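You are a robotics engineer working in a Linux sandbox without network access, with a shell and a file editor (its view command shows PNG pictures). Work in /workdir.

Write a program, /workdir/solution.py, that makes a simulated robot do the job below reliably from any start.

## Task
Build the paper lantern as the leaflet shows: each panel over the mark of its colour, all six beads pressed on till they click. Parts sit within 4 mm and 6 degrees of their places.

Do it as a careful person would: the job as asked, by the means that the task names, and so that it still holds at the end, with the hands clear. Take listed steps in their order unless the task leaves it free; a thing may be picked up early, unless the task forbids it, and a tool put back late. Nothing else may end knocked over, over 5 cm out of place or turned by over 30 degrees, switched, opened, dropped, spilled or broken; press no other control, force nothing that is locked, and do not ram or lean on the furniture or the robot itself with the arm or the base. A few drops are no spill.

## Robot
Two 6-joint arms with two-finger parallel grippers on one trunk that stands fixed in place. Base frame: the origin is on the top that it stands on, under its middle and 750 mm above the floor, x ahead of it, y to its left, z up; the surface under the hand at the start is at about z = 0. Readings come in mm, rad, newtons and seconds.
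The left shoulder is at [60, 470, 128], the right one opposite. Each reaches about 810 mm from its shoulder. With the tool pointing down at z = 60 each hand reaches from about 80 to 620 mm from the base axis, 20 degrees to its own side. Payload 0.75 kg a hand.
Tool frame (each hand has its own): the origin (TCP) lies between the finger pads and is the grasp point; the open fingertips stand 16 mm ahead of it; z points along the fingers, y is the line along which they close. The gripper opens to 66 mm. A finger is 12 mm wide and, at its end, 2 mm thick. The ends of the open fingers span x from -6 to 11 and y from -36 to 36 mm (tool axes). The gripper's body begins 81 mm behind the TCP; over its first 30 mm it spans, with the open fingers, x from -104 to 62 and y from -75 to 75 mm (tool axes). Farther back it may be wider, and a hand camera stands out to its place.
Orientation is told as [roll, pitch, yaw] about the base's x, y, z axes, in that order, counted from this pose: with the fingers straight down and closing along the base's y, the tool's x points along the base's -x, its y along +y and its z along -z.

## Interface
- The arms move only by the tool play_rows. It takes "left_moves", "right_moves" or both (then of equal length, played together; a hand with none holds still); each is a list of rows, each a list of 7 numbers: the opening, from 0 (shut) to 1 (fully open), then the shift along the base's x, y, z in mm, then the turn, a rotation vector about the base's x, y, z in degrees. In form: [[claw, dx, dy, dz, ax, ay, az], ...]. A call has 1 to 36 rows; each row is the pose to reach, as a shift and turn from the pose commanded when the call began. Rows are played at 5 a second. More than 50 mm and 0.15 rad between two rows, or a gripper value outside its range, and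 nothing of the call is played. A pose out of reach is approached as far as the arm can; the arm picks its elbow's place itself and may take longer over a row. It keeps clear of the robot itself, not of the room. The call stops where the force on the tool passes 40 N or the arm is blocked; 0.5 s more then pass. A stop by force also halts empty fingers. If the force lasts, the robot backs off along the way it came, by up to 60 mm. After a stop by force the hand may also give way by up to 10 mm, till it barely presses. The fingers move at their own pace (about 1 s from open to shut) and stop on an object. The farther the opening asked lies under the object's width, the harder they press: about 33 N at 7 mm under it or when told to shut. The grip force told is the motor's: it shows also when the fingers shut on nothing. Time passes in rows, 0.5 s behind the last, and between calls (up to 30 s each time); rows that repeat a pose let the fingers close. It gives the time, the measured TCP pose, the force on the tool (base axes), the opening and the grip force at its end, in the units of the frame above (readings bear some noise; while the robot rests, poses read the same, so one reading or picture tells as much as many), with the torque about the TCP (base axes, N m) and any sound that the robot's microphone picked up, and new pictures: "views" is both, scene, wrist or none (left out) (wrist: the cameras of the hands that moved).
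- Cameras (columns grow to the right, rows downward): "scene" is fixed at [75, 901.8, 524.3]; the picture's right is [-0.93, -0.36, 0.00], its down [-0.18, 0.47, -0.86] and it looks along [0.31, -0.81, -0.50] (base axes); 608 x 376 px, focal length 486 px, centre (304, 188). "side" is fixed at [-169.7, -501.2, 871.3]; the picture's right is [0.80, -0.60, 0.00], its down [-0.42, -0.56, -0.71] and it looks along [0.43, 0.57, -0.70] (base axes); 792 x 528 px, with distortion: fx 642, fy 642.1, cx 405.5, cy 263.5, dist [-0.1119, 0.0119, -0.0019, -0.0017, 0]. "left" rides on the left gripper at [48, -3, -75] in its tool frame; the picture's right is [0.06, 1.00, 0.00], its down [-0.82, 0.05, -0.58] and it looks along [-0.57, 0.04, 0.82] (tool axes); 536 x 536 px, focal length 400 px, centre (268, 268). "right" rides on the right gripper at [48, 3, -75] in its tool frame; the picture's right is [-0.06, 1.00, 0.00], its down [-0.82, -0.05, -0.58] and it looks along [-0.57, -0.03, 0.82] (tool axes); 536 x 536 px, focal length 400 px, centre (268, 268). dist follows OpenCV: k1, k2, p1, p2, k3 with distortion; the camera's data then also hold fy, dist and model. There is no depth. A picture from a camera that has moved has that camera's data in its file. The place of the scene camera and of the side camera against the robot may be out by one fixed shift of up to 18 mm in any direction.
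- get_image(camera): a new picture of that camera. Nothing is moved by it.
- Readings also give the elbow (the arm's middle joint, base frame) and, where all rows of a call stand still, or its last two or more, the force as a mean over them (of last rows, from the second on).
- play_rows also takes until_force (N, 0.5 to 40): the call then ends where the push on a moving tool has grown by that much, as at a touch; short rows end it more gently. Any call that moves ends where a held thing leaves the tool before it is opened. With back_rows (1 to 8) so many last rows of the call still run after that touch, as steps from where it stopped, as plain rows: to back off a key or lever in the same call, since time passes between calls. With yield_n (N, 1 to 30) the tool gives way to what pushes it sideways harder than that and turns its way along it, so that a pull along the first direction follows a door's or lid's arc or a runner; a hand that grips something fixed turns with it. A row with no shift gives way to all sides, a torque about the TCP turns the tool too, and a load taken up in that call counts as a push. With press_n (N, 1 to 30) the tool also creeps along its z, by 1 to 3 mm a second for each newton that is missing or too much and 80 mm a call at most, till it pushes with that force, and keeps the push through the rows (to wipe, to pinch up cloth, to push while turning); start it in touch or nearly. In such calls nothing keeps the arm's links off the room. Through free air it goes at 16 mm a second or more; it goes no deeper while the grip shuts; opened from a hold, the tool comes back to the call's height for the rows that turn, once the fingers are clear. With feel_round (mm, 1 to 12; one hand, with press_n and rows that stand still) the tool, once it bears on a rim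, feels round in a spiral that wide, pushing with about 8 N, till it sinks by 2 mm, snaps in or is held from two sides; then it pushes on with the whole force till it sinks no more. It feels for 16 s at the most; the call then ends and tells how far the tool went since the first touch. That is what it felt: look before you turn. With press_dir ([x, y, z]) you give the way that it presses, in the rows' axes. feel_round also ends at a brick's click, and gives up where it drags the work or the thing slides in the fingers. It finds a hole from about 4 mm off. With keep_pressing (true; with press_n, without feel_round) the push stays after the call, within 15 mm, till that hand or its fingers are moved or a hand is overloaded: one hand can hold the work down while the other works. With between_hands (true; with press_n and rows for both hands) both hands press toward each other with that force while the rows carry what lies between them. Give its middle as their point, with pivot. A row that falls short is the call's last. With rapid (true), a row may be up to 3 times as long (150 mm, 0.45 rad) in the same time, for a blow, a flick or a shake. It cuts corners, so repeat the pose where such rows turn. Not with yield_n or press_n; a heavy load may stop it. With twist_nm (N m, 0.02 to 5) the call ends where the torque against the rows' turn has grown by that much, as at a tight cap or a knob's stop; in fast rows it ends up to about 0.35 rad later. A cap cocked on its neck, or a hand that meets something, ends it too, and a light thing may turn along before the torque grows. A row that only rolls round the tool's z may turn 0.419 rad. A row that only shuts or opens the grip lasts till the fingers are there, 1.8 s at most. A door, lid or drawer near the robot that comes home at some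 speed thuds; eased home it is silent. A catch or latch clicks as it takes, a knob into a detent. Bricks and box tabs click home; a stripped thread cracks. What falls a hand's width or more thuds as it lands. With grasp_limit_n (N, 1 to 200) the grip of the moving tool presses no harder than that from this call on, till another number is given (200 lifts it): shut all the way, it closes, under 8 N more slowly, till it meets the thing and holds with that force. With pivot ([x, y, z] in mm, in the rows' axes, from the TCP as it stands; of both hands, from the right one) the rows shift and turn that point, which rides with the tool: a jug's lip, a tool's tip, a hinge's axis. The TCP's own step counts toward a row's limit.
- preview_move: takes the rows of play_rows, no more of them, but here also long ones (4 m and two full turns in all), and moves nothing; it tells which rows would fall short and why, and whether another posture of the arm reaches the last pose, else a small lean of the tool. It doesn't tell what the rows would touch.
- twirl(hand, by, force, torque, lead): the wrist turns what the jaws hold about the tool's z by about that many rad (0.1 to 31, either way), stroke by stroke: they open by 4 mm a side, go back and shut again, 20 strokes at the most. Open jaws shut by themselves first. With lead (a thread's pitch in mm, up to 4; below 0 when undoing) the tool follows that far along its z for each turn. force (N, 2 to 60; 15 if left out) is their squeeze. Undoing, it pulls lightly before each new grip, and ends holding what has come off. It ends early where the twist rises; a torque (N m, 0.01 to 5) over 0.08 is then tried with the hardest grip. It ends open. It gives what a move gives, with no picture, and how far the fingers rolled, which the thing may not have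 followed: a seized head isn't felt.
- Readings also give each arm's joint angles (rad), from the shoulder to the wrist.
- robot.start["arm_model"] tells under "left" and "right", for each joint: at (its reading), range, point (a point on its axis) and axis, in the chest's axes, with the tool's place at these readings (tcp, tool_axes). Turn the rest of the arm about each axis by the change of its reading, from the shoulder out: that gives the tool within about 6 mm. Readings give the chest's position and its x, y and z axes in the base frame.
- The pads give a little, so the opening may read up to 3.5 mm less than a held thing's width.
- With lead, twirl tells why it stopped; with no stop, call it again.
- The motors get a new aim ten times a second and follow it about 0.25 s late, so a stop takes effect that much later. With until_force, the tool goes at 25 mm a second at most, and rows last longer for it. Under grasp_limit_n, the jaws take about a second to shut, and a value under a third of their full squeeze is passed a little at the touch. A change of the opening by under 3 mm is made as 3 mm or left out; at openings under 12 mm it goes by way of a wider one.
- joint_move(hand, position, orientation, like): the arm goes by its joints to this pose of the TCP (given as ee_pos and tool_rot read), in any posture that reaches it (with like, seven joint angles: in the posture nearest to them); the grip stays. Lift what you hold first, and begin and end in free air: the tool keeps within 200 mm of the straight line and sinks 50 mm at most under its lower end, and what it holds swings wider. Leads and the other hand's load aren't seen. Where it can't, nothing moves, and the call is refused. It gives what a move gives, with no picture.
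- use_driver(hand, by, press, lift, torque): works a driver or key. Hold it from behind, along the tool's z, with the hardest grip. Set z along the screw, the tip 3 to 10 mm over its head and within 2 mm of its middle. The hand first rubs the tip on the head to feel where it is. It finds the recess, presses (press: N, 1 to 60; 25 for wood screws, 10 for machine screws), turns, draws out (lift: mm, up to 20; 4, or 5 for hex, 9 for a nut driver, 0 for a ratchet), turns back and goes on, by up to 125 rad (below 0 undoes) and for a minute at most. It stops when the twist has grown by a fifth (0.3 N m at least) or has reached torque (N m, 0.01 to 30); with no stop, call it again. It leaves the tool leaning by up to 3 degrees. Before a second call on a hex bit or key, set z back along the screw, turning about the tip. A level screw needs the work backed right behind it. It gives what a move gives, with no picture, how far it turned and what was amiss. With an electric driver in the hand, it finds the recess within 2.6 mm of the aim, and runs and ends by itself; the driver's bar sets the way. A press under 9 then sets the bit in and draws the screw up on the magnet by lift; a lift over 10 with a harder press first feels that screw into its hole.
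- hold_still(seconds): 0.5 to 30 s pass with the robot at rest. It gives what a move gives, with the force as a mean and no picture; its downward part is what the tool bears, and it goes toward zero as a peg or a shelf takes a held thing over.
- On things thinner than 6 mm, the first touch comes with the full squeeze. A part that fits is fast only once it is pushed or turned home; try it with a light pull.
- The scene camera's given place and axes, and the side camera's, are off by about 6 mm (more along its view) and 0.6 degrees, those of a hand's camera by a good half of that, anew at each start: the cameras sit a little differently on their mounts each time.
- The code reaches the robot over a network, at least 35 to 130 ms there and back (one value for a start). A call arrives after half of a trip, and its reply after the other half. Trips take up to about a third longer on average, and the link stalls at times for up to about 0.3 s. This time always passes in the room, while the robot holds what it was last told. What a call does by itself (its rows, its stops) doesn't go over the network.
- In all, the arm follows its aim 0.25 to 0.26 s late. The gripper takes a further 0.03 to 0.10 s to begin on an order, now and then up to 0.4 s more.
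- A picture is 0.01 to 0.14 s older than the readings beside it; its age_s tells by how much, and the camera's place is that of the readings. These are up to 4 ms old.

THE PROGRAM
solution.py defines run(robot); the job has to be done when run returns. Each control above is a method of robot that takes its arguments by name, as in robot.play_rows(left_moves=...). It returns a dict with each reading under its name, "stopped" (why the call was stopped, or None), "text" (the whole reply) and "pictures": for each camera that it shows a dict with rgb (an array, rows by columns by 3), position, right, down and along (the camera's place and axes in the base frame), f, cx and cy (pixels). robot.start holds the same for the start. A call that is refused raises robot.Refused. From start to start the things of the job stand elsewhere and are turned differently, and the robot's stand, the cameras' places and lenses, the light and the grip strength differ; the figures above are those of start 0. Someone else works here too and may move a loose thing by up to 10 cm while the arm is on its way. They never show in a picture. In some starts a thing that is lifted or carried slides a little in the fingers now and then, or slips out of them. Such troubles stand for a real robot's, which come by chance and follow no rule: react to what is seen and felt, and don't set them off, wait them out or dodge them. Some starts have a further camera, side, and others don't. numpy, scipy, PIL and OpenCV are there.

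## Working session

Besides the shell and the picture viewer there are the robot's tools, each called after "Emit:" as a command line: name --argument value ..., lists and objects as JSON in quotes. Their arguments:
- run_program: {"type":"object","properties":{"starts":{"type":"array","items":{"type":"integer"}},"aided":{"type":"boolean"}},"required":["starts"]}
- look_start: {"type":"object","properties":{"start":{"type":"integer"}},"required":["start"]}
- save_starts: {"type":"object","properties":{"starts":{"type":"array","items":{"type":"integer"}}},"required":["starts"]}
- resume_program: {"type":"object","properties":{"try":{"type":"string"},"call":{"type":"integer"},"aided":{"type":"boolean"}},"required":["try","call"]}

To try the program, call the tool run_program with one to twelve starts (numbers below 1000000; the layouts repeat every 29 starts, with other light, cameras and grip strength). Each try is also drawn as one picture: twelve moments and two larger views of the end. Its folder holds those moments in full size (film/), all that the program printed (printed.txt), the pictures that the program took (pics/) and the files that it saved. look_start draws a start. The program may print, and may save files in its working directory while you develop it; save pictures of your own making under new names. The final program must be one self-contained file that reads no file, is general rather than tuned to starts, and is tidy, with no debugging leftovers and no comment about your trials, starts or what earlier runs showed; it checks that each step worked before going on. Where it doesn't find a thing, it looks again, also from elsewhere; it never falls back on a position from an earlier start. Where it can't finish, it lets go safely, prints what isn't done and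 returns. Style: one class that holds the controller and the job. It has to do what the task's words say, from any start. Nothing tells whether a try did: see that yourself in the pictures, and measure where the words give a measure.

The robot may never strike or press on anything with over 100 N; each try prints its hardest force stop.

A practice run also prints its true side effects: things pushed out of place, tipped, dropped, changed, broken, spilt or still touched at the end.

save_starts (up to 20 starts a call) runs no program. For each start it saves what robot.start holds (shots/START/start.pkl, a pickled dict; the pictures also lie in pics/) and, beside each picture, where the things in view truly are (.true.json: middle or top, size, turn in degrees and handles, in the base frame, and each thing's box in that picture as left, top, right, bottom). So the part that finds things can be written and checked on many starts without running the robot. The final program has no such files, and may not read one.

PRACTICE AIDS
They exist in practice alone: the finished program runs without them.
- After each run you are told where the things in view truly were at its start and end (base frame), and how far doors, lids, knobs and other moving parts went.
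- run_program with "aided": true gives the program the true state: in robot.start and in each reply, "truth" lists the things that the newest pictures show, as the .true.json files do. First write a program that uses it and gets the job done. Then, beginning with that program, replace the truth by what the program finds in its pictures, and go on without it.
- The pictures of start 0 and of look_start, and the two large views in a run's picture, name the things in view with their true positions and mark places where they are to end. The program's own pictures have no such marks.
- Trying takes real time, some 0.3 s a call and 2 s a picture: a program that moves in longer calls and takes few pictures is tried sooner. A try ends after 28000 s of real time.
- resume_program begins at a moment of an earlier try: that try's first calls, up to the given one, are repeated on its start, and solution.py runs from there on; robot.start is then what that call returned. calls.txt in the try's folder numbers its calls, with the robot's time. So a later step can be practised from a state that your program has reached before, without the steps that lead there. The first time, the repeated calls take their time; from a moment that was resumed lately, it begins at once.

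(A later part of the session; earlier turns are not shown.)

```bash
cd /workdir && sed -n 1,280p src/c_control.py
```

```text
class LanternBuilder:
    """The controller and the job. A RuntimeError says that the step under way has failed."""

    def __init__(self, robot):
        self.robot, self.reply = robot, robot.start
        self.troubles = (RuntimeError, ValueError, cv2.error, robot.Refused)
        chest = np.array(robot.start["chest position"], float)
        self.arms = []
        for name in ("left", "right"):
            model = robot.start["arm_model"][name]
            zero = np.array(model["at"])[JOINTS]
            self.arms.append(Record(
                name=name, zero=zero, q=zero, limits=np.array(model["range"])[JOINTS],
                axes=unit(np.array(model["axis"])[JOINTS]), points=np.array(model["point"])[JOINTS] + chest,
                home=pose(Rotation.from_matrix(np.transpose(model["tool_axes"])).as_matrix(),
                          model["tcp"] + chest),
                # What calibration finds: joint offsets and the stand's and the camera's true places.
                offsets=np.zeros(6), stand=np.eye(4), mount=np.eye(4), lens=None,
                # The command differs from the posture by a sag and by a lead within the dead band.
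                command=zero, sag=np.zeros(6), lead=np.zeros(6),
                claw=1.0, opening=OPENING, held=None, hold=None, pinch=None))
        self.left, self.right = self.arms
        self.clicks = 0
        self.read(robot.start)
        self.parts = [self.new_part("foot", pose(None, self.shoulder(arm) * (1, 1, 0))) for arm in self.arms]
        self.add_part("pole", pose(None, 200 * UP))
        self.base, self.roof, self.board, self.colours = None, None, None, None
        self.marks, self.sightings, self.calibrated = [], [], False
        self.failures, self.doubted, self.decoys, self.fell = 0, False, [], np.zeros(3)
        self.random = np.random.default_rng(0)
        self.floors = dict.fromkeys(AREAS, 175.0)

    @staticmethod
    def new_part(kind, frame, colour=None):
        """A part; origin is where it was taken from and, once it is built in, seat is its pose on the base."""
        return Record(kind=kind, shape=SHAPES[kind], pinch=KINDS.get(kind), colour=colour,
                      frame=frame, origin=frame, seat=None, mark=None)

    def add_part(self, kind, frame, colour=None):
        self.parts.append(self.new_part(kind, frame, colour))
        return self.parts[-1]

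    def other(self, arm):
        return self.right if arm is self.left else self.left

    def loose(self, kind):
        return [part for part in self.parts if part.kind == kind and part.seat is None]

    def seated(self, kind):
        return [part for part in self.parts if part.kind == kind and part.seat is not None]

    def forget(self, parts):
        self.parts = [part for part in self.parts if not any(part is other for other in parts)]

    # ------------------------------------------------------------ kinematics

    @staticmethod
    def chain(arm, q):
        """The tool's pose as the motors tell it, its Jacobian and the joints' places."""
        rot, shift = np.eye(3), np.zeros(3)
        axes, points = np.zeros((6, 3)), np.zeros((6, 3))
        for k, (axis, point, angle) in enumerate(zip(arm.axes, arm.points, q - arm.zero)):
            axes[k], points[k] = rot @ axis, rot @ point + shift
            rot = rot @ rotation(axis * angle)
            shift = points[k] - rot @ point
        frame = pose(rot, shift) @ arm.home
        return frame, np.vstack([axes.T, np.cross(axes, frame[:3, 3] - points).T]), points

    def solve(self, arm, target, q):
        """The joint angles near q that read as this pose, or None."""
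        for _ in range(25):
            frame, jacobian, _ = self.chain(arm, q)
            error = gap(frame, target) * (200, 200, 200, 1, 1, 1)
            if np.abs(error).max() < 0.01:
                return q
            jacobian[:3] *= 200
            step = np.linalg.solve(jacobian.T @ jacobian + 4 * np.eye(6), jacobian.T @ error)
            q = q + step * min(1.0, 0.5 / np.abs(step).max())
        return None

    def tool(self, arm, q=None):
        """Where the tool truly is."""
        return arm.stand @ self.chain(arm, (arm.q if q is None else q) + arm.offsets)[0]

    def camera(self, arm, q=None):
        return self.tool(arm, q) @ arm.lens @ arm.mount

    @staticmethod
    def shoulder(arm):
        return arm.points[1]

    def bearing(self, arm, pos):
        away = pos[:2] - self.shoulder(arm)[:2]
        return np.arctan2(away[1], away[0])

    def posture(self, arm, target, near=None, spare=1.0):
        """Joint angles that truly put the tool at the target, with some spare to all limits."""
        wrist = target[:3, 3] - 200 * target[:3, 2]
        if np.linalg.norm(wrist - self.shoulder(arm)) > 602 - 10 * spare:
            return None
        if near is None:
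            near = np.array([self.bearing(arm, wrist) * arm.axes[0, 2], 0.0, 1.6, 0.0, 1.5, 0.0])
            near[5] = rotvec(inverse(self.chain(arm, near)[0]) @ target)[2]
            near[5] *= np.sign(arm.axes[5] @ arm.home[:3, 2])
        q = self.solve(arm, inverse(arm.stand) @ target, near + arm.offsets)
        if q is None:
            return None
        q = q - arm.offsets
        q[5] = wrap(q[5])
        room = np.minimum(q - arm.limits[:, 0], arm.limits[:, 1] - q).min()
        return q if min(room, q[4] - 0.25, q[2] - 0.25) > 0.02 + 0.08 * spare else None

    def line(self, arm, target, start=None, step=12.0):
        """Postures along the straight way to the target, or None if it leaves the arm's reach."""
        q = arm.q if start is None else start
        first = self.tool(arm, q)
        way = gap(first, target)
        count = int(max(np.linalg.norm(way[3:]), np.linalg.norm(way[:3]) * 250) / step) + 1
        path = []
        for k in range(1, count + 1):
            before, q = q, self.posture(arm, nudged(first, way * k / count), q, spare=0.0)
            if q is None or np.abs(q - before).max() > 1.0:
                return None
            path.append(q)
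        return path

    def swing(self, arm, start, end, step=34.0):
        """Postures along the straight way in joint space."""
        frames = [self.chain(arm, q)[0] for q in np.linspace(start, end, 6)]
        speeds = np.array([gap(a, b) for a, b in zip(frames, frames[1:])]) * 5
        length = max(np.linalg.norm(speeds[:, 3:], axis=1).max(),
                     np.linalg.norm(speeds[:, :3], axis=1).max() * 320)
        return list(np.linspace(start, end, int(length / step) + 2)[1:])

    # ------------------------------------------------------------ keeping clear

    def balls(self, arm, q, opening=None, loaded=True):
        """Balls that fill the hand, what it holds and the forearm."""
        frame, _, joints = self.chain(arm, q + arm.offsets)
        balls = hand_balls(round(arm.opening if opening is None else opening))
        if loaded and arm.held:
            balls = np.vstack([balls, placed_balls(SKINS[arm.held.kind], arm.hold)])
        forearm = np.c_[np.linspace(joints[4], joints[2], 8), np.full(8, 30.0)]
        return placed_balls(np.vstack([placed_balls(balls, frame), forearm]), arm.stand)

    def room(self, arm, balls, ignore=()):
        """Each ball's distance from the table, the room, the parts and the other arm."""
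        points, (x, y, z) = balls[:, :3], balls[:, :3].T
        free = np.minimum(z, np.maximum(530 - x, 0.7 * (z - 140 - np.maximum(x - 530, 0))))
        free = np.minimum(free, np.maximum(y + 300, z - 120))
        low, high = points.min(0) - 220, points.max(0) + 220
        for part in self.parts:
            near = (low < part.frame[:3, 3]).all() and (part.frame[:3, 3] < high).all()
            if near and not any(part is other for other in (*ignore, self.left.held, self.right.held)):
                free = np.minimum(free, distance(part.shape, part.frame, points))
        other = self.other(arm)
        theirs = self.balls(other, other.q, loaded=not any(other.held is part for part in ignore))
        theirs = theirs[((low + 120 < theirs[:, :3]) & (theirs[:, :3] < high - 120)).all(1)]
        if len(theirs):
            free = np.minimum(free, (cdist(points, theirs[:, :3]) - theirs[:, 3]).min(1))
        return free - balls[:, 3]

    def headroom(self, balls):
        """Each ball's distance from the space in which unknown things may stand."""
        _, y, z, radius = balls.T
        free = np.min([np.maximum(np.maximum(low - y, y - high), z - self.floors[area])
                       for area, (low, high) in AREAS.items()], 0)
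        if self.base:
            free = np.maximum(free, 120 - np.linalg.norm(balls[:, :2] - self.base.frame[:2, 3], axis=1))
        return free - radius

    def clearances(self, arm, q):
        balls = self.balls(arm, q)
        return np.array([self.room(arm, balls).min(), self.headroom(balls).min()])

    def allowed(self, arm, path, opening, margin=3):
        """Whether the robot lets the arm take these postures; it is asked about those near its foot."""
        shoulder = self.shoulder(arm)
        balls = np.vstack([placed_balls(hand_balls(round(opening)), self.tool(arm, q)) for q in path])
        if (np.linalg.norm(balls[:, :2] - shoulder[:2], axis=1) - balls[:, 3] > 135)[balls[:, 2] < 260].all():
            return True
        run_up = self.swing(arm, arm.q, path[0], 120.0)[-12:-1]
        frames = [self.chain(arm, q + arm.sag)[0] for q in run_up + path[::-1][::len(path) // 25 + 1][::-1]]
        frames = [shifted(frame, -margin * level(self.bearing(arm, frame[:3, 3]))) for frame in frames]
        reply = self.listen(self.robot.preview_move(**self.rows(arm, frames, opening / OPENING)))
        short = re.search(r"fall short: row (\d+, )*(\d+)", reply["text"])
        return int(short[2]) <= len(run_up) if short else "fall short" not in reply["text"]

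    def vias(self, arm, frames, count):
        """Postures above two poses, and so many more at random around them."""
        steps = [(UP * lift - pull * level(self.bearing(arm, frame[:3, 3])), frame)
                 for frame in frames for lift, pull in itertools.product((40, 100, 170, 240), (0, 80, -60))]
        for k in range(count):
            frame, turn = frames[k % 2], gap(frames[k % 2], frames[1 - k % 2]) * (1, 1, 1, 0, 0, 0)
            shift = self.random.uniform((-120, -120, 10), (120, 120, 280)) * self.random.uniform(0.2, 1)
            steps.append((shift, nudged(frame, turn * max(self.random.uniform(-1, 1), 0))))
        return [q for q in (self.posture(arm, shifted(frame, shift), spare=0.3) for shift, frame in steps)
                if q is not None]

    def route(self, arm, target, least=0.0, effort=4):
        """A clear way to the target, or None. The room that is asked for grows away from its ends."""
        end, opening = self.posture(arm, target), max(arm.claw * OPENING, 20)
        if end is None or self.clearances(arm, end).min() < least or not self.allowed(arm, [end], opening):
            return None
        ends = [(self.tool(arm, q), self.clearances(arm, q) - 2) for q in (arm.q, end)]

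        def is_clear(q):
            tool = self.tool(arm, q)
            need = np.min([room + np.array([slope, 0.4]) * apart(tool, frame) for frame, room in ends], 0)
            return (self.clearances(arm, q) >= np.minimum(need, margin)).all()

        for count, margin, slope in ((None, 20, 0.25), (0, 20, 0.25), (60, 16, 0.15), (200, 10, 0.05))[:effort]:
            vias = [] if count is None else self.vias(arm, [frame for frame, _ in ends], count)
            path = self.shortest(arm, np.array([arm.q, end] + list(filter(is_clear, vias))), is_clear, opening)
            if path:
                return path
        return None

    def shortest(self, arm, nodes, is_clear, opening):
        """The shortest clear way from the first of these postures to the second by way of the others, or None."""
        costs, free, refusals = cdist(nodes * REACH, nodes * REACH) + 40, set(), 0
        for _ in range(300):
            before = dijkstra(costs, indices=1, return_predecessors=True)[1]
            if before[0] < 0 or refusals > 5:
                break
            edges = [(0, before[0])]
            while edges[-1][1] != 1:
                edges.append((edges[-1][1], before[edges[-1][1]]))
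            for edge in (edge for edge in edges if edge not in free):
                path = self.swing(arm, *nodes[list(edge)], 16.0)
                clear = all(map(is_clear, path[2:-1:4] + path[:-1:4] + path[1:-1:2]))
                if not (clear and self.allowed(arm, path, opening)):
                    costs[edge] = costs[edge[::-1]] = 0
                    refusals += clear
                    break
                free.add(edge)
            else:
                return [q for a, b in edges for q in self.swing(arm, nodes[a], nodes[b]) + [nodes[b]]][:-1]
        return None

    # ------------------------------------------------------------ motion

    def listen(self, reply):
        """Counts the beads that are fast: one snaps as it goes home and pops as it comes loose."""
        heard = "".join(line for line in reply["text"].splitlines() if line.startswith("heard"))
        self.clicks += heard.count("snap") - heard.count("pop")
        return reply

    def read(self, reply):
        self.reply = reply
        self.listen(reply)
        for arm in self.arms:
            rot = Rotation.from_euler("xyz", reply[arm.name + "_tool_rot"]).as_matrix()
            frame = pose(rot @ np.diag([-1.0, 1.0, -1.0]), reply[arm.name + "_ee_pos"])
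            angles = np.array(reply[arm.name + "_joint angles"])[JOINTS]
            q = self.solve(arm, frame, angles)
            arm.q, arm.opening = angles if q is None else q, reply[arm.name + "_opening"]
            if arm.held:
                arm.held.frame = self.tool(arm) @ arm.hold

    def rows(self, arm, frames, claw):
        steps = [gap(self.chain(arm, arm.command)[0], frame) for frame in frames]
        return {arm.name + "_moves": [[claw, *step[3:].tolist(), *np.degrees(step[:3]).tolist()] for step in steps]}

    def send(self, arm, commands):
        """Plays joint commands as rows; False if the robot stopped them or fell short of them."""
        while commands:
            frames = [self.chain(arm, q)[0] for q in commands[:36]]
            self.read(self.robot.play_rows(**self.rows(arm, frames, arm.claw)))
            short = re.search(r"row (\d+):.*short by ([\d.]+) mm", self.reply["text"])
            played = int(short[1]) if short else len(frames)
            arm.command, commands = commands[played - 1], commands[played:]
            if self.reply["stopped"]:
                arm.command, arm.lead = arm.q + arm.sag, np.zeros(6)
            self.check_grip(arm)
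            if self.reply["stopped"] or (short and float(short[2]) > 1):
                return False
        return True
```

```bash
cd /workdir && sed -n 281,540p src/c_control.py
```

```text
    def check_grip(self, arm):
        """Notes it if the hand has lost what it held."""
        if arm.held and (arm.opening < 0.4 * arm.pinch.width or "left the tool" in str(self.reply["stopped"])):
            part, arm.held = arm.held, None
            self.fell = part.frame[:3, 3]
            part.frame = yawed(yaw_of(part.frame), (*self.fell[:2], BOARD_TOP))
            if part is not self.roof and part is not self.other(arm).held:
                self.forget([part])
            raise RuntimeError(f"the {part.kind} has slipped out of the fingers")

    def follow(self, arm, path, touching=False):
        """Takes the arm through these postures, leading each joint by its dead band."""
        before, commands = arm.q, []
        for q in path:
            arm.lead = np.clip(arm.lead + 6 * (q - before), -BAND, BAND)
            commands.append(q + arm.sag + arm.lead)
            before = q
        commands = self.swing(arm, arm.command, commands[0], 42.0) + commands[1:] + commands[-1:]
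        done = self.send(arm, commands)
        if not touching:
            self.take_up_slack(arm)
        return done

    @staticmethod
    def take_up_slack(arm):
        """Learns the sag in free air. More than a joint can sag means that the command was not as reckoned."""
        arm.lead = np.clip(arm.command - arm.q - arm.sag, -BAND, BAND)
        arm.sag = np.clip(arm.command - arm.q - arm.lead, -SAG, SAG)
        arm.command = arm.q + arm.sag + arm.lead

    def travel(self, arm, path):
        if path is None:
            raise RuntimeError("no clear way")
        self.follow(arm, path)
        if self.reply["stopped"] or apart(self.tool(arm), self.tool(arm, path[-1])) > 25:
            raise RuntimeError(f"stopped on the way ({self.reply['stopped']})")

    def go(self, arm, target):
        self.travel(arm, self.route(arm, target))

    def slide(self, arm, target, step=12.0, touching=False):
        """Moves straight to the target."""
        path = self.line(arm, target, step=step)
        if path is None:
            raise RuntimeError("out of reach")
        return self.follow(arm, path, touching)

    def settle(self, arm, target, way, point=(0, 0, 0), within=0.6, tries=7):
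        """Comes to the target along the way, again and again till the tool's point is on that line."""
        goal = self.posture(arm, target, arm.q, spare=0.0)
        back = self.posture(arm, shifted(target, -12 * way), arm.q, spare=0.0)
        if goal is None or back is None:
            raise RuntimeError("out of reach")
        back = back - goal
        back = np.where(back < 0, -1, 1) * np.maximum(np.abs(back), 2.5 * BAND)
        command = goal + arm.sag - np.sign(back) * BAND
        for attempt in range(tries):
            self.send(arm, self.swing(arm, arm.command, command + back)
                      + [command + back * share for share in (1, 0.5, 0, 0)])
            error = apply(self.tool(arm), point) - apply(target, point)
            turn = np.linalg.norm(gap(self.tool(arm), target)[:3])
            miss = max(np.linalg.norm(np.cross(error, way)), abs(error @ way) / 3, 50 * turn)
            if miss < within * (1 + 0.12 * attempt):
                break
            command = command + (0.6 if attempt else 0.9) * np.clip(goal - arm.q, -0.03, 0.03)
        arm.lead = -np.sign(back) * BAND
        arm.sag = arm.command - arm.q - arm.lead
        return miss

    def grip(self, arm, width):
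        """Sets the fingers to this width and gives the opening that they came to."""
        arm.claw = float(np.clip(width / OPENING, 0, 1))
        self.send(arm, [arm.command] * 3)
        return arm.opening

    # ------------------------------------------------------------ looking

    def look(self, arm):
        picture = self.listen(self.robot.get_image(camera=arm.name))["pictures"][arm.name]
        axes = np.c_[picture["right"], picture["down"], picture["along"]]
        frame = pose(Rotation.from_matrix(axes).as_matrix(), picture["position"])
        if arm.lens is None:
            arm.lens = inverse(self.chain(arm, arm.q)[0]) @ frame
        q = self.solve(arm, frame @ inverse(arm.lens), arm.q)
        if q is not None:
            arm.q = q
        view = {"arm": arm, "q": arm.q, "cam": self.camera(arm), "f": picture["f"],
                "middle": np.array([picture["cx"], picture["cy"]]) - 0.5,
                "soft": cv2.GaussianBlur(np.asarray(picture["rgb"], np.float32), (0, 0), 0.7)}
        view["free"] = np.zeros(view["soft"].shape[:2], np.uint8)
        view["free"][3:-3, 3:-3] = 1
        for side in (1, -1):
            finger = apply(self.tool(arm), (FINGER + (0, arm.opening / 2, 0)) * (1, side, 1))
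            cv2.fillConvexPoly(view["free"], cv2.convexHull(project(view, finger).astype(np.int32)), 0)
        return view

    @staticmethod
    def viewpoint(arm, target, distance, heading, slant, roll=0.0, rise=0.12):
        """The tool's pose from which the camera sees the target slant rad off the vertical."""
        ray = unit(arm.lens[:3, 2] - rise * arm.lens[:3, 1])
        frame = tool_pose((0, 0, 0), heading, slant - np.arccos(ray[2]))
        frame[:3, :3] = rotation(frame[:3, :3] @ ray * roll) @ frame[:3, :3]
        return shifted(frame, target - apply(frame, arm.lens[:3, 3] + ray * distance))

    def look_at(self, arm, target, distance, turn, slant, roll=0.0, rise=0.12):
        """A view of the target from about there (degrees; turn counts from the arm's bearing), or None."""
        target = np.asarray(target, float)
        heading = self.bearing(arm, target)
        for further, share, flatter in itertools.product((1, 1.25, 1.6, 0.8), (1, 0.5, 0), (0, 15, -15, 30, 45, -40)):
            path = self.route(arm, self.viewpoint(arm, target, distance * further,
                                                  heading + np.radians(turn * share),
                                                  np.radians(slant + flatter), np.radians(roll), rise), 16.0, 3)
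            if path is not None:
                self.travel(arm, path + path[-1:])
                return self.look(arm)
        return None

    def hidden(self, view, points, but=None):
        """Which points the known parts hide in this view."""
        eye, hidden = view["cam"][:3, 3], np.zeros(len(points), bool)
        rays = unit(points - eye)
        for part in self.parts:
            centre, reach = BOUNDS[part.kind]
            near = np.linalg.norm(np.cross(apply(part.frame, centre) - eye, rays), axis=1) < reach
            if part is not but and near.any():
                hidden[near] |= covered(part.kind, part.frame, eye, points[near])
        return hidden

    def see(self, arm, target, *looks):
        """Those of the views that can be had."""
        return [view for view in (self.look_at(arm, target, *look) for look in looks) if view]

    def fit(self, part, views, frame=None, reaches=(7, 4, 2), slack=(0.02, 0.02, 0.02, 9, 9, 3), model=None,
            about=None):
        """Fits a part's pose to views, leaving out what other parts hide."""
        return fit_pose(views, self.model_of(part) if model is None else model,
                        part.frame if frame is None else frame, reaches, slack,
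                        functools.partial(self.hidden, but=part), about)

    def locate(self, part, views, slack, about=None):
        """The best of the fits begun at the part's pose and beside it.

        That is level, or shifted in the x-z plane of about and turned about its y."""
        steps = [pose(None, way * 4) for way in np.eye(3)[:2] if about is None]
        if about is not None:
            steps = [about @ step @ inverse(about) for step in (pose(None, (4, 0, 0)), pose(None, (0, 0, 4)),
                                                                pose(rotation((0, 0.045, 0))), pose(rotation((0, 0.09, 0))))]
        fits = [self.fit(part, views, step @ part.frame, (14, 8, 4, 2), slack, about=about)
                for step in (np.eye(4), *steps, *map(inverse, steps))]
        return max(fits, key=lambda fit: fit.good * (1 - apart(fit.frame, part.frame) / 100))

    @staticmethod
    def is_shown(part, views, fit):
        """Whether a fit has found the part: by its edges and, for a bead or the candle, by its colour."""
        if part.kind not in ("bead", "candle"):
            return fit.share > 0.3
        kind = KINDS[part.kind]
        disc = apply(fit.frame, kind.middle * UP) + [kind.width / 4 * level(turn) for turn in ALL_ROUND]
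        colour = np.mean([sample(likeness(view, part.kind), project(view, disc)[None]) for view in views])
        return fit.share + min(colour, 0.45) > 0.68

    def model_of(self, part):
        if part.kind == "panel":
            return functools.partial(panel_model, part.colour)
        if part.kind == "base":
            return functools.partial(frame_model, self.colours, [post.seat for post in self.seated("post")])
        return MODELS[part.kind]

    # ------------------------------------------------------------ calibration

    def calibrate(self):
        """Fits joint offsets, stands, camera mounts and the landmarks' poses to all sightings."""
        spread = np.r_[np.radians([0.4, 0.5, 0.5, 3, 3, 0.3]), np.radians([0.3, 0.3, 0.1]), 1, 1, 2,
                       np.radians([0.4, 0.4, 0.4]), 4, 4, 4]
        prior = 1 / np.concatenate([spread, spread] + [mark.slack for mark in self.marks]) ** 2
        for _ in range(4):
            state = [np.r_[arm.offsets, gap(np.eye(4), arm.stand), gap(np.eye(4), arm.mount)]
                     for arm in self.arms]
            normal, pull = np.diag(prior), -prior * np.r_[state[0], state[1], np.zeros(len(prior) - 36)]
            for arm, q, mark, seen, covariance in self.sightings:
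                camera = self.camera(arm, q)
                measured = camera @ seen
                spin = np.kron(np.eye(2), camera[:3, :3])
                tool, jacobian, _ = self.chain(arm, q + arm.offsets)
                rows = np.zeros((6, len(prior)))
                first, place = 0 if arm is self.left else 18, measured[:3, 3]
                rows[:, first:first + 18] = np.hstack([lever(place, tool[:3, 3]) @ jacobian,
                                                       lever(place, np.zeros(3)),
                                                       lever(place, camera[:3, 3]) @ spin])
                rows[:, 36 + 6 * mark:42 + 6 * mark] = -np.eye(6)
                error = gap(measured, self.marks[mark].frame)
                weight = np.linalg.inv(spin @ covariance @ spin.T + np.diag([1e-6] * 3 + [0.12] * 3))
                weight /= 1 + error @ weight @ error / 40
                normal += rows.T @ weight @ rows
                pull += rows.T @ weight @ error
            step = np.linalg.solve(normal, pull)
            for arm, change in zip(self.arms, step[:36].reshape(2, 18)):
                arm.offsets = arm.offsets + change[:6]
                arm.stand = nudged(arm.stand, change[6:12])
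                arm.mount = nudged(arm.mount, change[12:])
            for mark, change in zip(self.marks, step[36:].reshape(-1, 6)):
                mark.frame = nudged(mark.frame, change)

    def add_sighting(self, view, part, fit):
        """Calibrates with one more view of a part; a part that has moved is a new landmark."""
        known = sum(sighting[0] is view["arm"] for sighting in self.sightings)
        moved = np.linalg.norm(gap(part.frame, fit.frame) * (80, 80, 80, 1, 1, 1))
        if part.mark is None or moved > (45 if known < 2 else 15 if known < 5 else 8):
            part.mark = len(self.marks)
            if part is self.base:
                self.marks.append(Record(frame=yawed(yaw_of(fit.frame), fit.frame[:3, 3] * (1, 1, 0)),
                                         slack=(1e-5, 1e-5, 1, 99, 99, 1e-3)))
            else:
                self.marks.append(Record(frame=fit.frame, slack=(0.05, 0.05, 1, 99, 99, 20)))
        spin = np.kron(np.eye(2), view["cam"][:3, :3])
        covariance = spin.T @ np.linalg.inv(fit.information + 1e-6 * np.eye(6)) @ spin
        self.sightings.append((view["arm"], view["q"], part.mark, inverse(view["cam"]) @ fit.frame, covariance))
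        self.calibrate()
        part.frame = self.marks[part.mark].frame
        self.move_lantern(self.base.frame)

    def move_lantern(self, frame):
        self.base.frame = frame
        for part in self.parts:
            if part.seat is not None:
                part.frame = frame @ part.seat

    def sight_base(self, view):
        """Whether this view shows the base; if so, it is added to the sightings."""
        guesses = [(self.base.frame, self.colours)] if self.base else []
        for frame, colours in itertools.chain(guesses, find_base(view)):
            frame = self.fit(self.base, [view], frame, (10, 6, 4), LOOSE, base_marks(colours)).frame
            fit = self.fit(self.base, [view], frame, (3, 2), LOOSE, base_model(colours))
            if fit.share > 0.36 and fit.good > 100:
                if not self.base:
                    self.base, self.colours = self.add_part("base", fit.frame), colours
                fit.frame = min((fit.frame @ yawed(k * np.pi / 3) for k in range(6) if colours[k] == self.colours[0]),
                                key=lambda turn: abs(gap(turn, self.base.frame)[2]))
                self.add_sighting(view, self.base, fit)
                return True
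        return False

    def sight_roof(self, view, middle):
        """Whether this view shows the roof; if so, it is added to the sightings, or the lantern is set under it."""
        for search in (False, True) if self.roof else (True,):
            for frame in find_roof(view, middle, (120, 160)) if search else [self.roof.frame]:
                frame = self.fit(self.roof, [view], frame, (10, 6, 4), LOOSE, roof_model()[96:]).frame
                fit = self.fit(self.roof, [view], frame, (3, 2), LOOSE, roof_model())
                if fit.share > 0.36 and fit.good > 100:
                    self.roof = self.roof or self.add_part("roof", fit.frame)
                    fit.frame = min((fit.frame @ yawed(k * np.pi / 3) for k in range(6)),
                                    key=lambda turn: abs(gap(turn, self.roof.frame)[2]))
                    if self.roof.seat is None:
                        self.add_sighting(view, self.roof, fit)
                    else:
                        frame = fit.frame @ inverse(self.roof.seat)
                        self.move_lantern(yawed(yaw_of(frame), (*fit.frame[:2, 3], 0)))
                    return True
        return False
```

```bash
cd /workdir && cat src/d_find.py
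```

```text
    # ------------------------------------------------------------ finding the parts

    def park(self, arm):
        side = np.sign(self.shoulder(arm)[1])
        self.go(arm, tool_pose((300, 400 * side, 360 if arm.held else 300), 0.0))
        if not arm.held and arm.claw < 1:
            self.grip(arm, OPENING)

    def beside_base(self, x, y):
        """Where a search begins: at x, and y to the left of the base; elsewhere after failures."""
        return (x, self.base.frame[1, 3] + y, 0) + 70 * (self.failures > 1) * level(2.4 * self.failures)

    def start_up(self):
        """Raises the hands and learns where their cameras ride."""
        for arm in self.arms:
            self.send(arm, [arm.command] * 2)
            self.look(arm)
        self.park(self.right)
        self.park(self.left)

    def survey_base(self):
        """Finds the base, and calibrates both arms on it."""
        for middle in ((260, 160, 20), (300, 60, 20), (300, 280, 20), (380, 160, 20)):
            if any(self.sight_base(view) for view in self.see(self.left, middle, (400, 0, 15))):
                break
        else:
            raise RuntimeError("base not found")
        self.floors["middle"] = 30.0
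        looks = ((self.left, ((260, 0, 5), (250, 60, 25, 40), (250, 70, 20, -30), (300, 0, 45), (250, -60, 25, 30),
                              (260, -70, 15, -50), (210, 0, 10))),
                 (self.right, ((300, 0, 45), (330, -25, 45, 40), (330, 25, 45, -40))))
        for arm, arm_looks in looks:
            seen = sum(self.sight_base(view) for look in arm_looks
                       for view in self.see(arm, apply(self.base.frame, 20 * UP), look))
            self.park(arm)
            if seen <= len(arm_looks) / 2:
                raise RuntimeError(f"the {arm.name} camera does not see the base")
        self.calibrated = True

    def find_lantern(self):
        """Looks for the lantern again; a hand that holds something looks past its fingertips."""
        top = (self.seated("roof") or [self.base])[0]
        for arm in self.arms:
            self.park(arm)
        for arm in self.arms:
            views = (view for turn, slant in ((0, 15), (40, 35), (-40, 35))
                     for view in self.see(arm, top.frame[:3, 3], (360, turn, slant, 0, 0.45 if arm.held else 0.12)))
            seen = any(self.sight_base(view) if top is self.base else self.sight_roof(view, top.frame[:3, 3])
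                       for view in views)
            self.park(arm)
            if seen:
                break
        self.doubted = False

    def survey_posts(self):
        """Finds the posts that stand in their cups."""
        self.forget(self.loose("post"))
        wanted = 6 - len(self.seated("post"))
        middle = self.beside_base(430, 265) + BOARD_TOP * UP
        self.floors["left"] = 175.0
        views = self.see(self.left, middle + 72 * UP, (340, 0, 35), (330, 45, 35), (330, -45, 35))
        guesses = scan(views, functools.partial(outline, SHAPES["post"], spacing=8), pose(None, middle), (100, 160))
        for score, frame in guesses[:20]:
            fit = fit_pose(views, post_model, frame, (4, 2), (0.02, 0.02, 0.001, 9, 9, 3))
            posts = self.loose("post")
            if len(posts) < wanted and score + fit.share > 1.0 and all(apart(frame, post.frame) > 35 for post in posts):
                self.add_part("post", fit.frame)
                self.forget([cup for cup in self.loose("cup") if apart(cup.frame, fit.frame) < 30])
                self.add_part("cup", pose(None, (*fit.frame[:2, 3], BOARD_TOP)))
        if len(self.loose("post")) < wanted and self.fell.any():
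            self.search_fallen("post")
        if len(self.loose("post")) == wanted:
            self.floors["left"] = 85.0

    def survey_board(self):
        """Finds the board and the places near it that look like the candle and the beads."""
        self.forget(self.loose("candle") + self.loose("bead"))
        self.floors["left"] = 85.0
        middle = self.beside_base(320, 270)
        views = [view for x, y, turn in ((-70, -110, 30), (-50, 10, 0), (-70, 150, -30), (50, 100, 0), (50, -90, 0))
                 for view in self.see(self.left, middle + (x, y, 10), (330, turn, 12, 0, 0.2))]
        about = self.board.frame[:3, 3] if self.board else middle + (20, 0, 0)
        guesses = [scan(views, MODELS["board"][::3], yawed(turn, about), (60, 80), 3.0)[0]
                   for turn in (-0.07, -0.035, 0, 0.035, 0.07)]
        fit = self.fit(self.board, views, max(guesses, key=lambda guess: guess[0])[1], (8, 4, 2),
                       (1e-4, 1e-4, 0.1, 20, 20, 0.1), MODELS["board"])
        if fit.share < 0.3:
            raise RuntimeError("board not found")
        self.board = self.board or self.add_part("board", fit.frame)
        self.board.frame = fit.frame
        for kind, wanted, radius, height in (("candle", 1, 19, 35), ("bead", 6, 9, 14)):
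            found = spots(views, kind, middle + height * UP, (220, 260), radius, self.hidden)
            found.sort(key=lambda spot: self.doubt(spot[1]) - spot[0])
            for _, spot in found[:wanted - len(self.seated(kind))]:
                self.add_part(kind, pose(None, spot - KINDS[kind].middle * UP))
        self.floors["left"] = 30.0

    def doubt(self, spot):
        """How much a find here is to be doubted: on a cup or an earlier false find, at the lantern or the leaflet."""
        decoys = np.array(self.decoys + [cup.frame[:3, 3] for cup in self.loose("cup")])
        at_lantern = np.linalg.norm(spot[:2] - self.base.frame[:2, 3]) < 130
        return 0.3 * ((cdist([spot[:2]], decoys[:, :2]) < 18).sum() + at_lantern + (spot[0] > 520))

    def identify(self, part):
        """Looks closely at a candle or a bead for how it stands or lies; False if none is there."""
        is_bead, kind = part.kind == "bead", KINDS[part.kind]
        spot, near = apply(part.frame, kind.middle * UP), 150 if is_bead else 200
        views = self.see(self.left, spot, (near, 0, 12), (near, -60, 42), (near, 60, 42))
        if not views:
            return False
        if np.ptp([view["cam"][:3, 3] for view in views], axis=0).max() < near / 2:
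            views += self.see(self.left, spot, (near, 0, -30))
        spot = meeting(views, part.kind, spot, kind.width / 2)
        axes = tipped_axes((1.5, 10), (2.2, 8), (2.8, 3)) if is_bead else tipped_axes((0.26, 4), (1.57, 12))
        for give in (9, 0.3):
            starts = [pointing(axis, spot - kind.middle * axis) for axis in axes]
            starts += [pointing(axis, spot * (1, 1, 0) + (4 + kind.middle) * UP - kind.middle * axis)
                       for axis in axes if axis[2] > 0.9]
            fits = [self.fit(part, views, start, (12, 8, 5, 3, 2, 2), (0.3, 0.3, 0.3, 9, 9, give), about=pose(None, spot))
                    for start in starts]
            fit = max(fits, key=lambda fit: fit.share + is_bead * 0.2 * hole_evidence(views, fit.frame))
            sunk, spot = -apply(fit.frame, part.shape[0])[:, 2].min(), apply(fit.frame, kind.middle * UP)
            if sunk < 1.5:
                break
            spot = on_level(views[0], project(views[0], spot), spot[2] + sunk)
        if is_bead and tilt_of(fit.frame) < 14:
            fit = self.fit(part, views, pose(None, fit.frame[:3, 3]), (4, 2, 2), (1e-4, 1e-4, 1e-4, 9, 9, 9))
        if not self.is_shown(part, views, fit):
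            self.decoys.append(part.frame[:3, 3])
            return False
        part.frame = pointing(fit.frame[:3, 2], fit.frame[:3, 3])
        return True

    def survey_roof(self):
        """Finds the roof with the right hand's camera."""
        arm, seen = self.right, 0
        known = self.roof and self.failures < 2
        middle = self.roof.frame[:3, 3] if known else self.beside_base(225, -310) + BOARD_TOP * UP
        for look in ((380, 0, 12), (270, 0, 5), (270, 60, 20, 40), (270, -50, 25, -30), (270, -60, 15, 40),
                     (280, 10, 40)):
            if any(self.sight_roof(view, middle) for view in self.see(arm, middle + ROOF_THICK * UP, look)):
                middle, seen = self.roof.frame[:3, 3], seen + 1
        if seen < 3:
            raise RuntimeError("roof not found")

    def survey_panels(self):
        """Finds the panels that stand in their racks; if some are missing, it looks from further places."""
        self.forget(self.loose("panel"))
        self.floors["right"] = 175.0
        self.park(self.right)
        for shift in ((0, 0, 0), (-40, 60, 0), (-40, -60, 0)):
            middle = self.beside_base(428, -290) + shift + BOARD_TOP * UP
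            views = self.see(self.right, middle + 140 * UP, (250, 0, 25), (250, -45, 30), (250, 40, 30), (200, 0, 10))
            for frame, colour in find_panels(views, middle, (100, 140)):
                known = self.loose("panel") + self.seated("panel")
                if sum(panel.colour == colour for panel in known) < 2 and all(apart(frame, panel.frame) > 35
                                                                              for panel in known):
                    panel = self.add_part("panel", frame, colour)
                    panel.frame = self.fit(panel, views, None, (4, 2), (0.03, 0.03, 0.1, 4, 4, 1)).frame
                    self.forget([rack for rack in self.loose("rack") if apart(rack.frame, frame) < 30])
                    self.add_part("rack", frame)
            if len(self.loose("panel") + self.seated("panel")) == 6:
                break
        self.park(self.right)
        self.floors["right"] = 30.0
        for colour in dict.fromkeys(self.colours):
            known = sum(panel.colour == colour for panel in self.loose("panel") + self.seated("panel"))
            if known < 2 and self.search_fallen("panel", colour) and known < 1:
                self.search_fallen("panel", colour)

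    def search_fallen(self, kind, colour=None):
        """Searches the table for a post or a panel that does not stand, first where something last fell."""
        part = self.new_part(kind, np.eye(4), colour)
        places = sorted(map(np.array, itertools.product((170, 400), (-200, 0, 250, 500), [30])),
                        key=lambda place: np.linalg.norm(place - self.fell))
        for place in places:
            arm = self.left if place[1] > 0 else self.right
            views = self.see(arm, place, (420, 0, 15), (420, 40, 30))
            frame, share = fallen_pose(views, part, place, (170, 170, 25), self.hidden, self.random)
            found = share > 0.25 and self.identify_fallen(arm, part, frame[:3, 3])
            self.park(arm)
            if found:
                self.parts.append(part)
                return True
        return False

    def identify_fallen(self, arm, part, spot):
        """Looks closely for how a post or a panel lies at the spot; False if none is there."""
        views = self.see(arm, spot, (320, 0, 10), (320, -50, 35), (320, 50, 35))
        frame, share = fallen_pose(views, part, spot, (50, 50, 30), self.hidden, self.random)
        steps = [(turn, 0) for turn in (0, -0.15, 0.15)] + [(0, shift) for shift in (-8, 8)]
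        starts = [frame @ pose(rotation((flip + turn, 0, 0))) @ pose(None, (shift - KINDS[part.kind].middle) * UP)
                  for turn, shift in steps for flip in (0, np.pi)]
        fit = max((self.fit(part, views, start, (12, 8, 5, 3, 2), (0.2, 0.2, 0.2, 9, 9, 9)) for start in starts),
                  key=lambda fit: fit.share * min(fit.good, 150))
        part.frame = raised(fit.frame, max(0, -apply(fit.frame, np.vstack(part.shape))[:, 2].min()))
        if part.kind == "post":
            part.frame = pointing(part.frame[:3, 2], part.frame[:3, 3])
        return share > 0.25 and fit.share > 0.38 and fit.good > 70
```

```bash
cd /workdir && cat src/e_hand.py
```

```text
    # ------------------------------------------------------------ choosing grasps

    def fitness(self, arm, frames, part):
        """How good these poses of the open hand are: their room, of which the body wants more than the
        fingertips, less a little for a twisted wrist. Also gives their postures, the last first."""
        room, path, spread = np.inf, [None], part.pinch.spread
        for frame in frames:
            q = self.posture(arm, frame, path[-1]) if frame[2, 2] < -0.2 else None
            if q is None:
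                return -np.inf, None
            room = np.minimum(room, self.room(arm, self.balls(arm, q, spread, False), (part,)))
            if room.min() < 1:
                return -np.inf, None
            path.append(q)
        room -= np.r_[np.clip(-hand_balls(round(spread))[:, 2] / 10, 0, 8), np.full(8, 8)]
        return -3 * np.log(np.exp(-room / 3).sum() + 0.02) - abs(q[3]) - abs(q[5]), path[:0:-1]

    def ranked(self, arm, part, options, poses):
        """Yields the fitness and the option for those whose poses the hand can take, the best first."""
        rated = sorted(((*self.fitness(arm, poses(option), part), option) for option in options),
                       key=lambda item: -item[0])
        for margin, cost in ((8, 0), (3, 8)):
            for score, path, option in rated:
                if path and self.allowed(arm, path, part.pinch.spread, margin):
                    yield score - cost, option

    def best_seat(self, arm, part, hold, seats):
        """The fitness and the pose of the best of these seats for a part that is held so."""
        above = KINDS[part.kind].above
        rises = np.linspace(0, above, int(above / 20) + 1)
        return next(self.ranked(arm, part, seats, lambda seat: [raised(seat @ inverse(hold), rise) for rise in rises]),
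                    (-np.inf, None))

    def plan(self, arm, part, holds, seats):
        """The fitness and the pose, in the part's frame, of the best grasp that fits one of the seats.

        holds are pairs of a cost and the grasps that have it."""
        def approach(grasp):
            frames = [backed(part.frame @ grasp, back) for back in (0, 20, 50)]
            return frames + [raised(frames[-1], 50)]

        best_score, best = -np.inf, None
        for cost, grasps in sorted(holds, key=lambda item: item[0]):
            if 8 - cost < best_score:
                break
            grasps = self.ranked(arm, part, grasps, approach)
            for score, grasp in itertools.islice(grasps, 3):
                if score - cost < best_score:
                    break
                if seats is not None:
                    score = min(score, self.best_seat(arm, part, inverse(grasp), seats)[0])
                if score - cost > best_score:
                    best_score, best = score - cost, grasp
        return best_score, best

    # ------------------------------------------------------------ taking and placing

    def take(self, arm, part, grasp, hover, lift):
        """Looks at the part once more, grips it and lifts it."""
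        if grasp is None:
            raise RuntimeError(f"no room to take the {part.kind}")
        arm.claw = part.pinch.spread / OPENING
        self.go(arm, backed(part.frame @ grasp, hover))
        views = [self.look(arm)]
        fit = self.locate(part, views, (0.02, 0.02, 0.01, 6, 6, 0.5))
        if not self.is_shown(part, views, fit):
            raise RuntimeError(f"the {part.kind} is not where it was")
        part.frame = part.origin = fit.frame
        self.close_on(arm, part, part.frame @ grasp)
        self.slide(arm, raised(self.tool(arm), lift), step=10.0)

    def close_on(self, arm, part, tool):
        """Brings the open fingers around a part and grips it."""
        self.settle(arm, backed(tool, 16), tool[:3, 2], within=1.1)
        self.slide(arm, tool, step=3.0, touching=True)
        arrived = not self.reply["stopped"] and apart(self.tool(arm), tool) < part.pinch.play
        if not arrived or abs(self.grip(arm, 0) + 1.5 - part.pinch.width) > min(3.5, part.pinch.width / 2):
            self.grip(arm, part.pinch.spread)
            self.slide(arm, backed(tool, 45))
            raise RuntimeError(f"the fingers missed the {part.kind}")
        miss = apply(inverse(tool), self.tool(arm)[:3, 3])
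        arm.held, arm.pinch, arm.hold = part, part.pinch, shifted(inverse(tool) @ part.frame, -miss * (1, 0, 1))

    def check_hold(self, arm, views):
        """Measures how the part sits in the fingers, between which it may have slid."""
        for _ in range(3):
            fit = self.locate(arm.held, views, (0.03, 0.06, 0.03, 4, 1, 4), backed(self.tool(arm), -12))
            arm.hold, arm.held.frame = inverse(self.tool(arm)) @ fit.frame, fit.frame
            if fit.share > 0.33:
                break

    def register(self, view, least):
        """How far the lantern lies in this view from where it is thought to be; None if too little of it fits."""
        landmark, slack = (self.seated("roof") or [self.base])[0], (1e-4, 1e-4, 0.01, 3, 3, 0.7)
        pixels = view["f"] / apart(view["cam"], landmark.frame)
        fit = self.fit(landmark, [view], None, (max(4 * pixels, 5), max(2 * pixels, 3), 3, 2), slack)
        if fit.share < 0.35:
            fit = max(fit, self.locate(landmark, [view], slack), key=lambda fit: fit.good)
        if fit.looked > 35 and fit.share < least:
            return None
        return fit.frame @ inverse(landmark.frame) if fit.good > 20 else np.eye(4)

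    def aligned(self, views):
        """Those views that show the lantern, with their cameras placed by it."""
        shifts = [self.register(view, 0.18) for view in views]
        return [{**view, "cam": inverse(shift) @ view["cam"]} for view, shift in zip(views, shifts) if shift is not None]

    def aim(self, arm, *looks):
        """Measures where the lantern and the held part are, with these looks of the other hand too."""
        target = raised(arm.held.frame, -70 if arm.held is self.roof else 0)[:3, 3]
        others, own = self.see(self.other(arm), target, *looks), self.look(arm)
        shift = self.register(own, 0.28)
        if shift is None:
            self.doubted = True
            raise RuntimeError("the lantern is not where it was")
        self.move_lantern(shift @ self.base.frame)
        self.check_hold(arm, [own] + self.aligned(others))

    def lower(self, arm, seat):
        """Lowers what is held to its seat; False if it catches."""
        tool, engage = seat @ inverse(arm.hold), KINDS[arm.held.kind].engage
        self.settle(arm, raised(tool, engage + 4), -UP, arm.hold[:3, 3], within=0.8)
        for height in sorted({max(engage - 8, -1.5), -1.5}, reverse=True):
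            moved = self.slide(arm, raised(tool, height), step=5.0, touching=True)
            if not moved or arm.held.frame[2, 3] - seat[2, 3] > max(height, 0) + 4:
                self.slide(arm, raised(tool, engage + 15))
                return False
        return True

    def put(self, arm, seats, *looks):
        """Sets what is held on the best of these seats on the base, and gives that seat.

        Where it catches, it is tried a little to each side."""
        part, kind = arm.held, KINDS[arm.held.kind]
        seat = self.best_seat(arm, part, arm.hold, self.on_base(seats))[1]
        if seat is None:
            raise RuntimeError(f"no room to place the {part.kind}")
        self.go(arm, raised(seat @ inverse(arm.hold), kind.above))
        if kind.above > kind.engage + 40:
            self.slide(arm, raised(seat @ inverse(arm.hold), kind.engage + 25))
        seat = inverse(self.base.frame) @ seat
        for attempt in range(6):
            self.aim(arm, *looks)
            if self.lower(arm, shifted(self.base.frame @ seat, 1.2 * (attempt > 0) * level(0.8 * np.pi * attempt))):
                return seat
        self.slide(arm, raised(self.base.frame @ seat @ inverse(arm.hold), kind.above))
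        raise RuntimeError(f"the {part.kind} does not go on")

    def push(self, arm, force, width=None):
        """Presses straight down with this force, sets the fingers to the width if given, and lets up again."""
        torque = self.chain(arm, arm.q)[1][3:].T @ -UP
        rest = arm.q + arm.sag
        self.send(arm, [rest + torque * force * share / STIFFNESS + np.sign(torque) * BAND * min(1, 3 * share)
                        for share in (0.2, 0.4, 0.6, 0.8, 1, 1, 1)])
        if width:
            self.grip(arm, width)
        self.send(arm, self.swing(arm, arm.command, arm.q + arm.sag, 10.0) + [arm.q + arm.sag])
        arm.lead = np.zeros(6)

    def release(self, arm, way):
        """Opens the fingers and draws them off what they held."""
        tool, arm.held = self.tool(arm), None
        if arm.opening < arm.pinch.spread - 3:
            self.grip(arm, arm.pinch.spread)
        self.slide(arm, shifted(tool, way), step=12.0)

    def leave(self, arm, seat):
        """Lets go of a part that is on its seat."""
        part = arm.held
        part.seat, part.frame = seat, self.base.frame @ seat
        if part.kind == "bead":
            self.let_bead_go(arm)
        self.release(arm, max(55, KINDS[part.kind].above) * UP)
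        self.verify(arm, part)

    def let_bead_go(self, arm):
        """Opens the fingers while they press down, until the bead stays behind when they rise."""
        bead, arm.held = arm.held, None
        for _ in range(4):
            self.push(arm, 12, 24)
            self.grip(arm, 30)
            tool, search = self.tool(arm), ((16, 10, 6, 3, 2), (0.01, 0.01, 0.01, 4, 4, 0.3))
            frame = self.fit(bead, [self.look(arm)], None, *search).frame
            self.slide(arm, raised(tool, 12), step=5.0)
            view = self.look(arm)
            stayed, came = (self.fit(bead, [view], shift @ frame, *search).share
                            for shift in (np.eye(4), self.tool(arm) @ inverse(tool)))
            if stayed > came:
                return
            self.slide(arm, tool, step=5.0, touching=True)
            self.grip(arm, 0)
        self.push(arm, 20, 40)

    def verify(self, arm, part):
        """Looks whether a part is on its seat, if need be from two more sides; if not, it is forgotten."""
        views = [self.look(arm)]
        for looks in ((), ((220, -45, 35), (220, 45, 35))):
            views += self.aligned(self.see(arm, apply(part.frame, SHAPES[part.kind][-1][:, 2].max() * UP), *looks))
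            fit = self.locate(part, views, (0.02, 0.02, 0.02, 3, 3, 2))
            if fit.share > 0.3 and apart(fit.frame, part.frame) < 5:
                return
        self.forget([part])
        raise RuntimeError(f"the {part.kind} is not on its seat")

    # ------------------------------------------------------------ parts that lie awkwardly

    def spare_seats(self, part, lying):
        """Poses for a part at the clearest place on the board; lying, it can be stood up from there."""
        places = apply(self.board.frame, list(itertools.product(range(-125, 126, 25), range(-80, 81, 20), [BOARD_TOP])))
        room = np.min([distance(other.shape, other.frame, places + 12 * UP) for other in self.parts
                       if other is not part and other is not self.board], 0)
        reach = np.linalg.norm(places[:, :2] - self.shoulder(self.left)[:2], axis=1)
        place, kind = places[np.argmax(np.minimum(room, 70) - np.abs(reach - 320) / 6)], KINDS[part.kind]
        if not lying:
            return [yawed(turn, place) for turn in ALL_ROUND]
        tipped = pose(rotation((0, np.pi / 2, 0)), (-kind.middle, 0, kind.width / 2))
        again = backed(tool_pose(kind.middle * UP, 0, np.radians(50)), 17 if part.kind == "post" else 12)
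        seats = [seat for seat in (yawed(turn, place) @ tipped for turn in ALL_ROUND)
                 if self.room(self.left, placed_balls(SKINS[part.kind], seat), (part, self.board)).min() > 4]
        seats = self.ranked(self.left, part, seats, lambda seat: [backed(seat @ again, back) for back in (0, 50)])
        return [seat @ yawed(roll) for _, seat in itertools.islice(seats, 6) for roll in ALL_ROUND]

    def set_down(self, arm, seats):
        """Puts what is held down in one of these poses and lets go."""
        part = arm.held
        seat = self.best_seat(arm, part, arm.hold, seats)[1]
        if seat is None:
            raise RuntimeError(f"no room to set the {part.kind} down")
        self.go(arm, raised(seat @ inverse(arm.hold), 35))
        self.check_hold(arm, [self.look(arm)])
        tool = seat @ inverse(arm.hold)
        self.settle(arm, raised(tool, 10), -UP, within=2.5)
        self.slide(arm, raised(tool, -2), step=4.0, touching=True)
        part.frame = seat
        self.release(arm, -45 * tool[:3, 2])

    def rearrange(self, part):
        """Moves a part to a clear place: upright if it can stand and be stood up at once, else lying."""
        kind = KINDS[part.kind]
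        middle, depth = kind.middle * UP, 6 if part.kind == "candle" else 12.5
        across = [(abs(lean) / 20, all_round(backed(tool_pose(middle, 0, np.radians(lean)), depth)))
                  for lean in range(-130, 131, 10)]
        as_upright = inverse(part.frame) @ pose(None, apply(part.frame, middle) - middle)
        anyhow = [(4 * back + cost, [as_upright @ backed(grasp, back) for grasp in grasps])
                  for cost, grasps in across for back in (2, 4) if part.kind == "bead" and cost < 3]
        for lying in (part.kind == "post", True):
            seats = self.spare_seats(part, lying)
            grasp = self.plan(self.left, part, across + anyhow * lying, seats)[1]
            if grasp is not None:
                break
        self.take(self.left, part, grasp, 45, 35)
        self.set_down(self.left, seats)

    def take_upright(self, part, holds, seats, hover):
        """Takes a bead or the candle for one of the seats, after rearranging it if need be."""
        for _ in range(5):
            if not self.identify(part):
                raise RuntimeError(f"the {part.kind} is not where it was")
            score, grasp = self.plan(self.left, part, holds, seats) if tilt_of(part.frame) < 25 else (-np.inf, None)
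            if grasp is not None:
                return self.take(self.left, part, grasp, hover, 35)
            self.rearrange(part)
        raise RuntimeError(f"the {part.kind} does not stand up")

    def take_fallen_post(self, post, seats):
        """Takes a lying post slantwise and with the fingertips well down, after turning it round if need be."""
        for survey in (self.survey_board, self.survey_roof, self.survey_panels):
            survey()
        holds = [(back + (lean - height) / 20, all_round(backed(tool_pose(height * UP, 0, np.radians(lean)), back)))
                 for lean in (30, 45, 60, 72) for back in (6, 10, 13, 15, 17) for height in (130, 105)]
        for _ in range(2):
            grasp = self.plan(self.left, post, holds, seats)[1]
            if grasp is not None:
                return self.take(self.left, post, backed(grasp, -2), 60, 45)
            self.rearrange(post)
        raise RuntimeError("no room to take the post")
```

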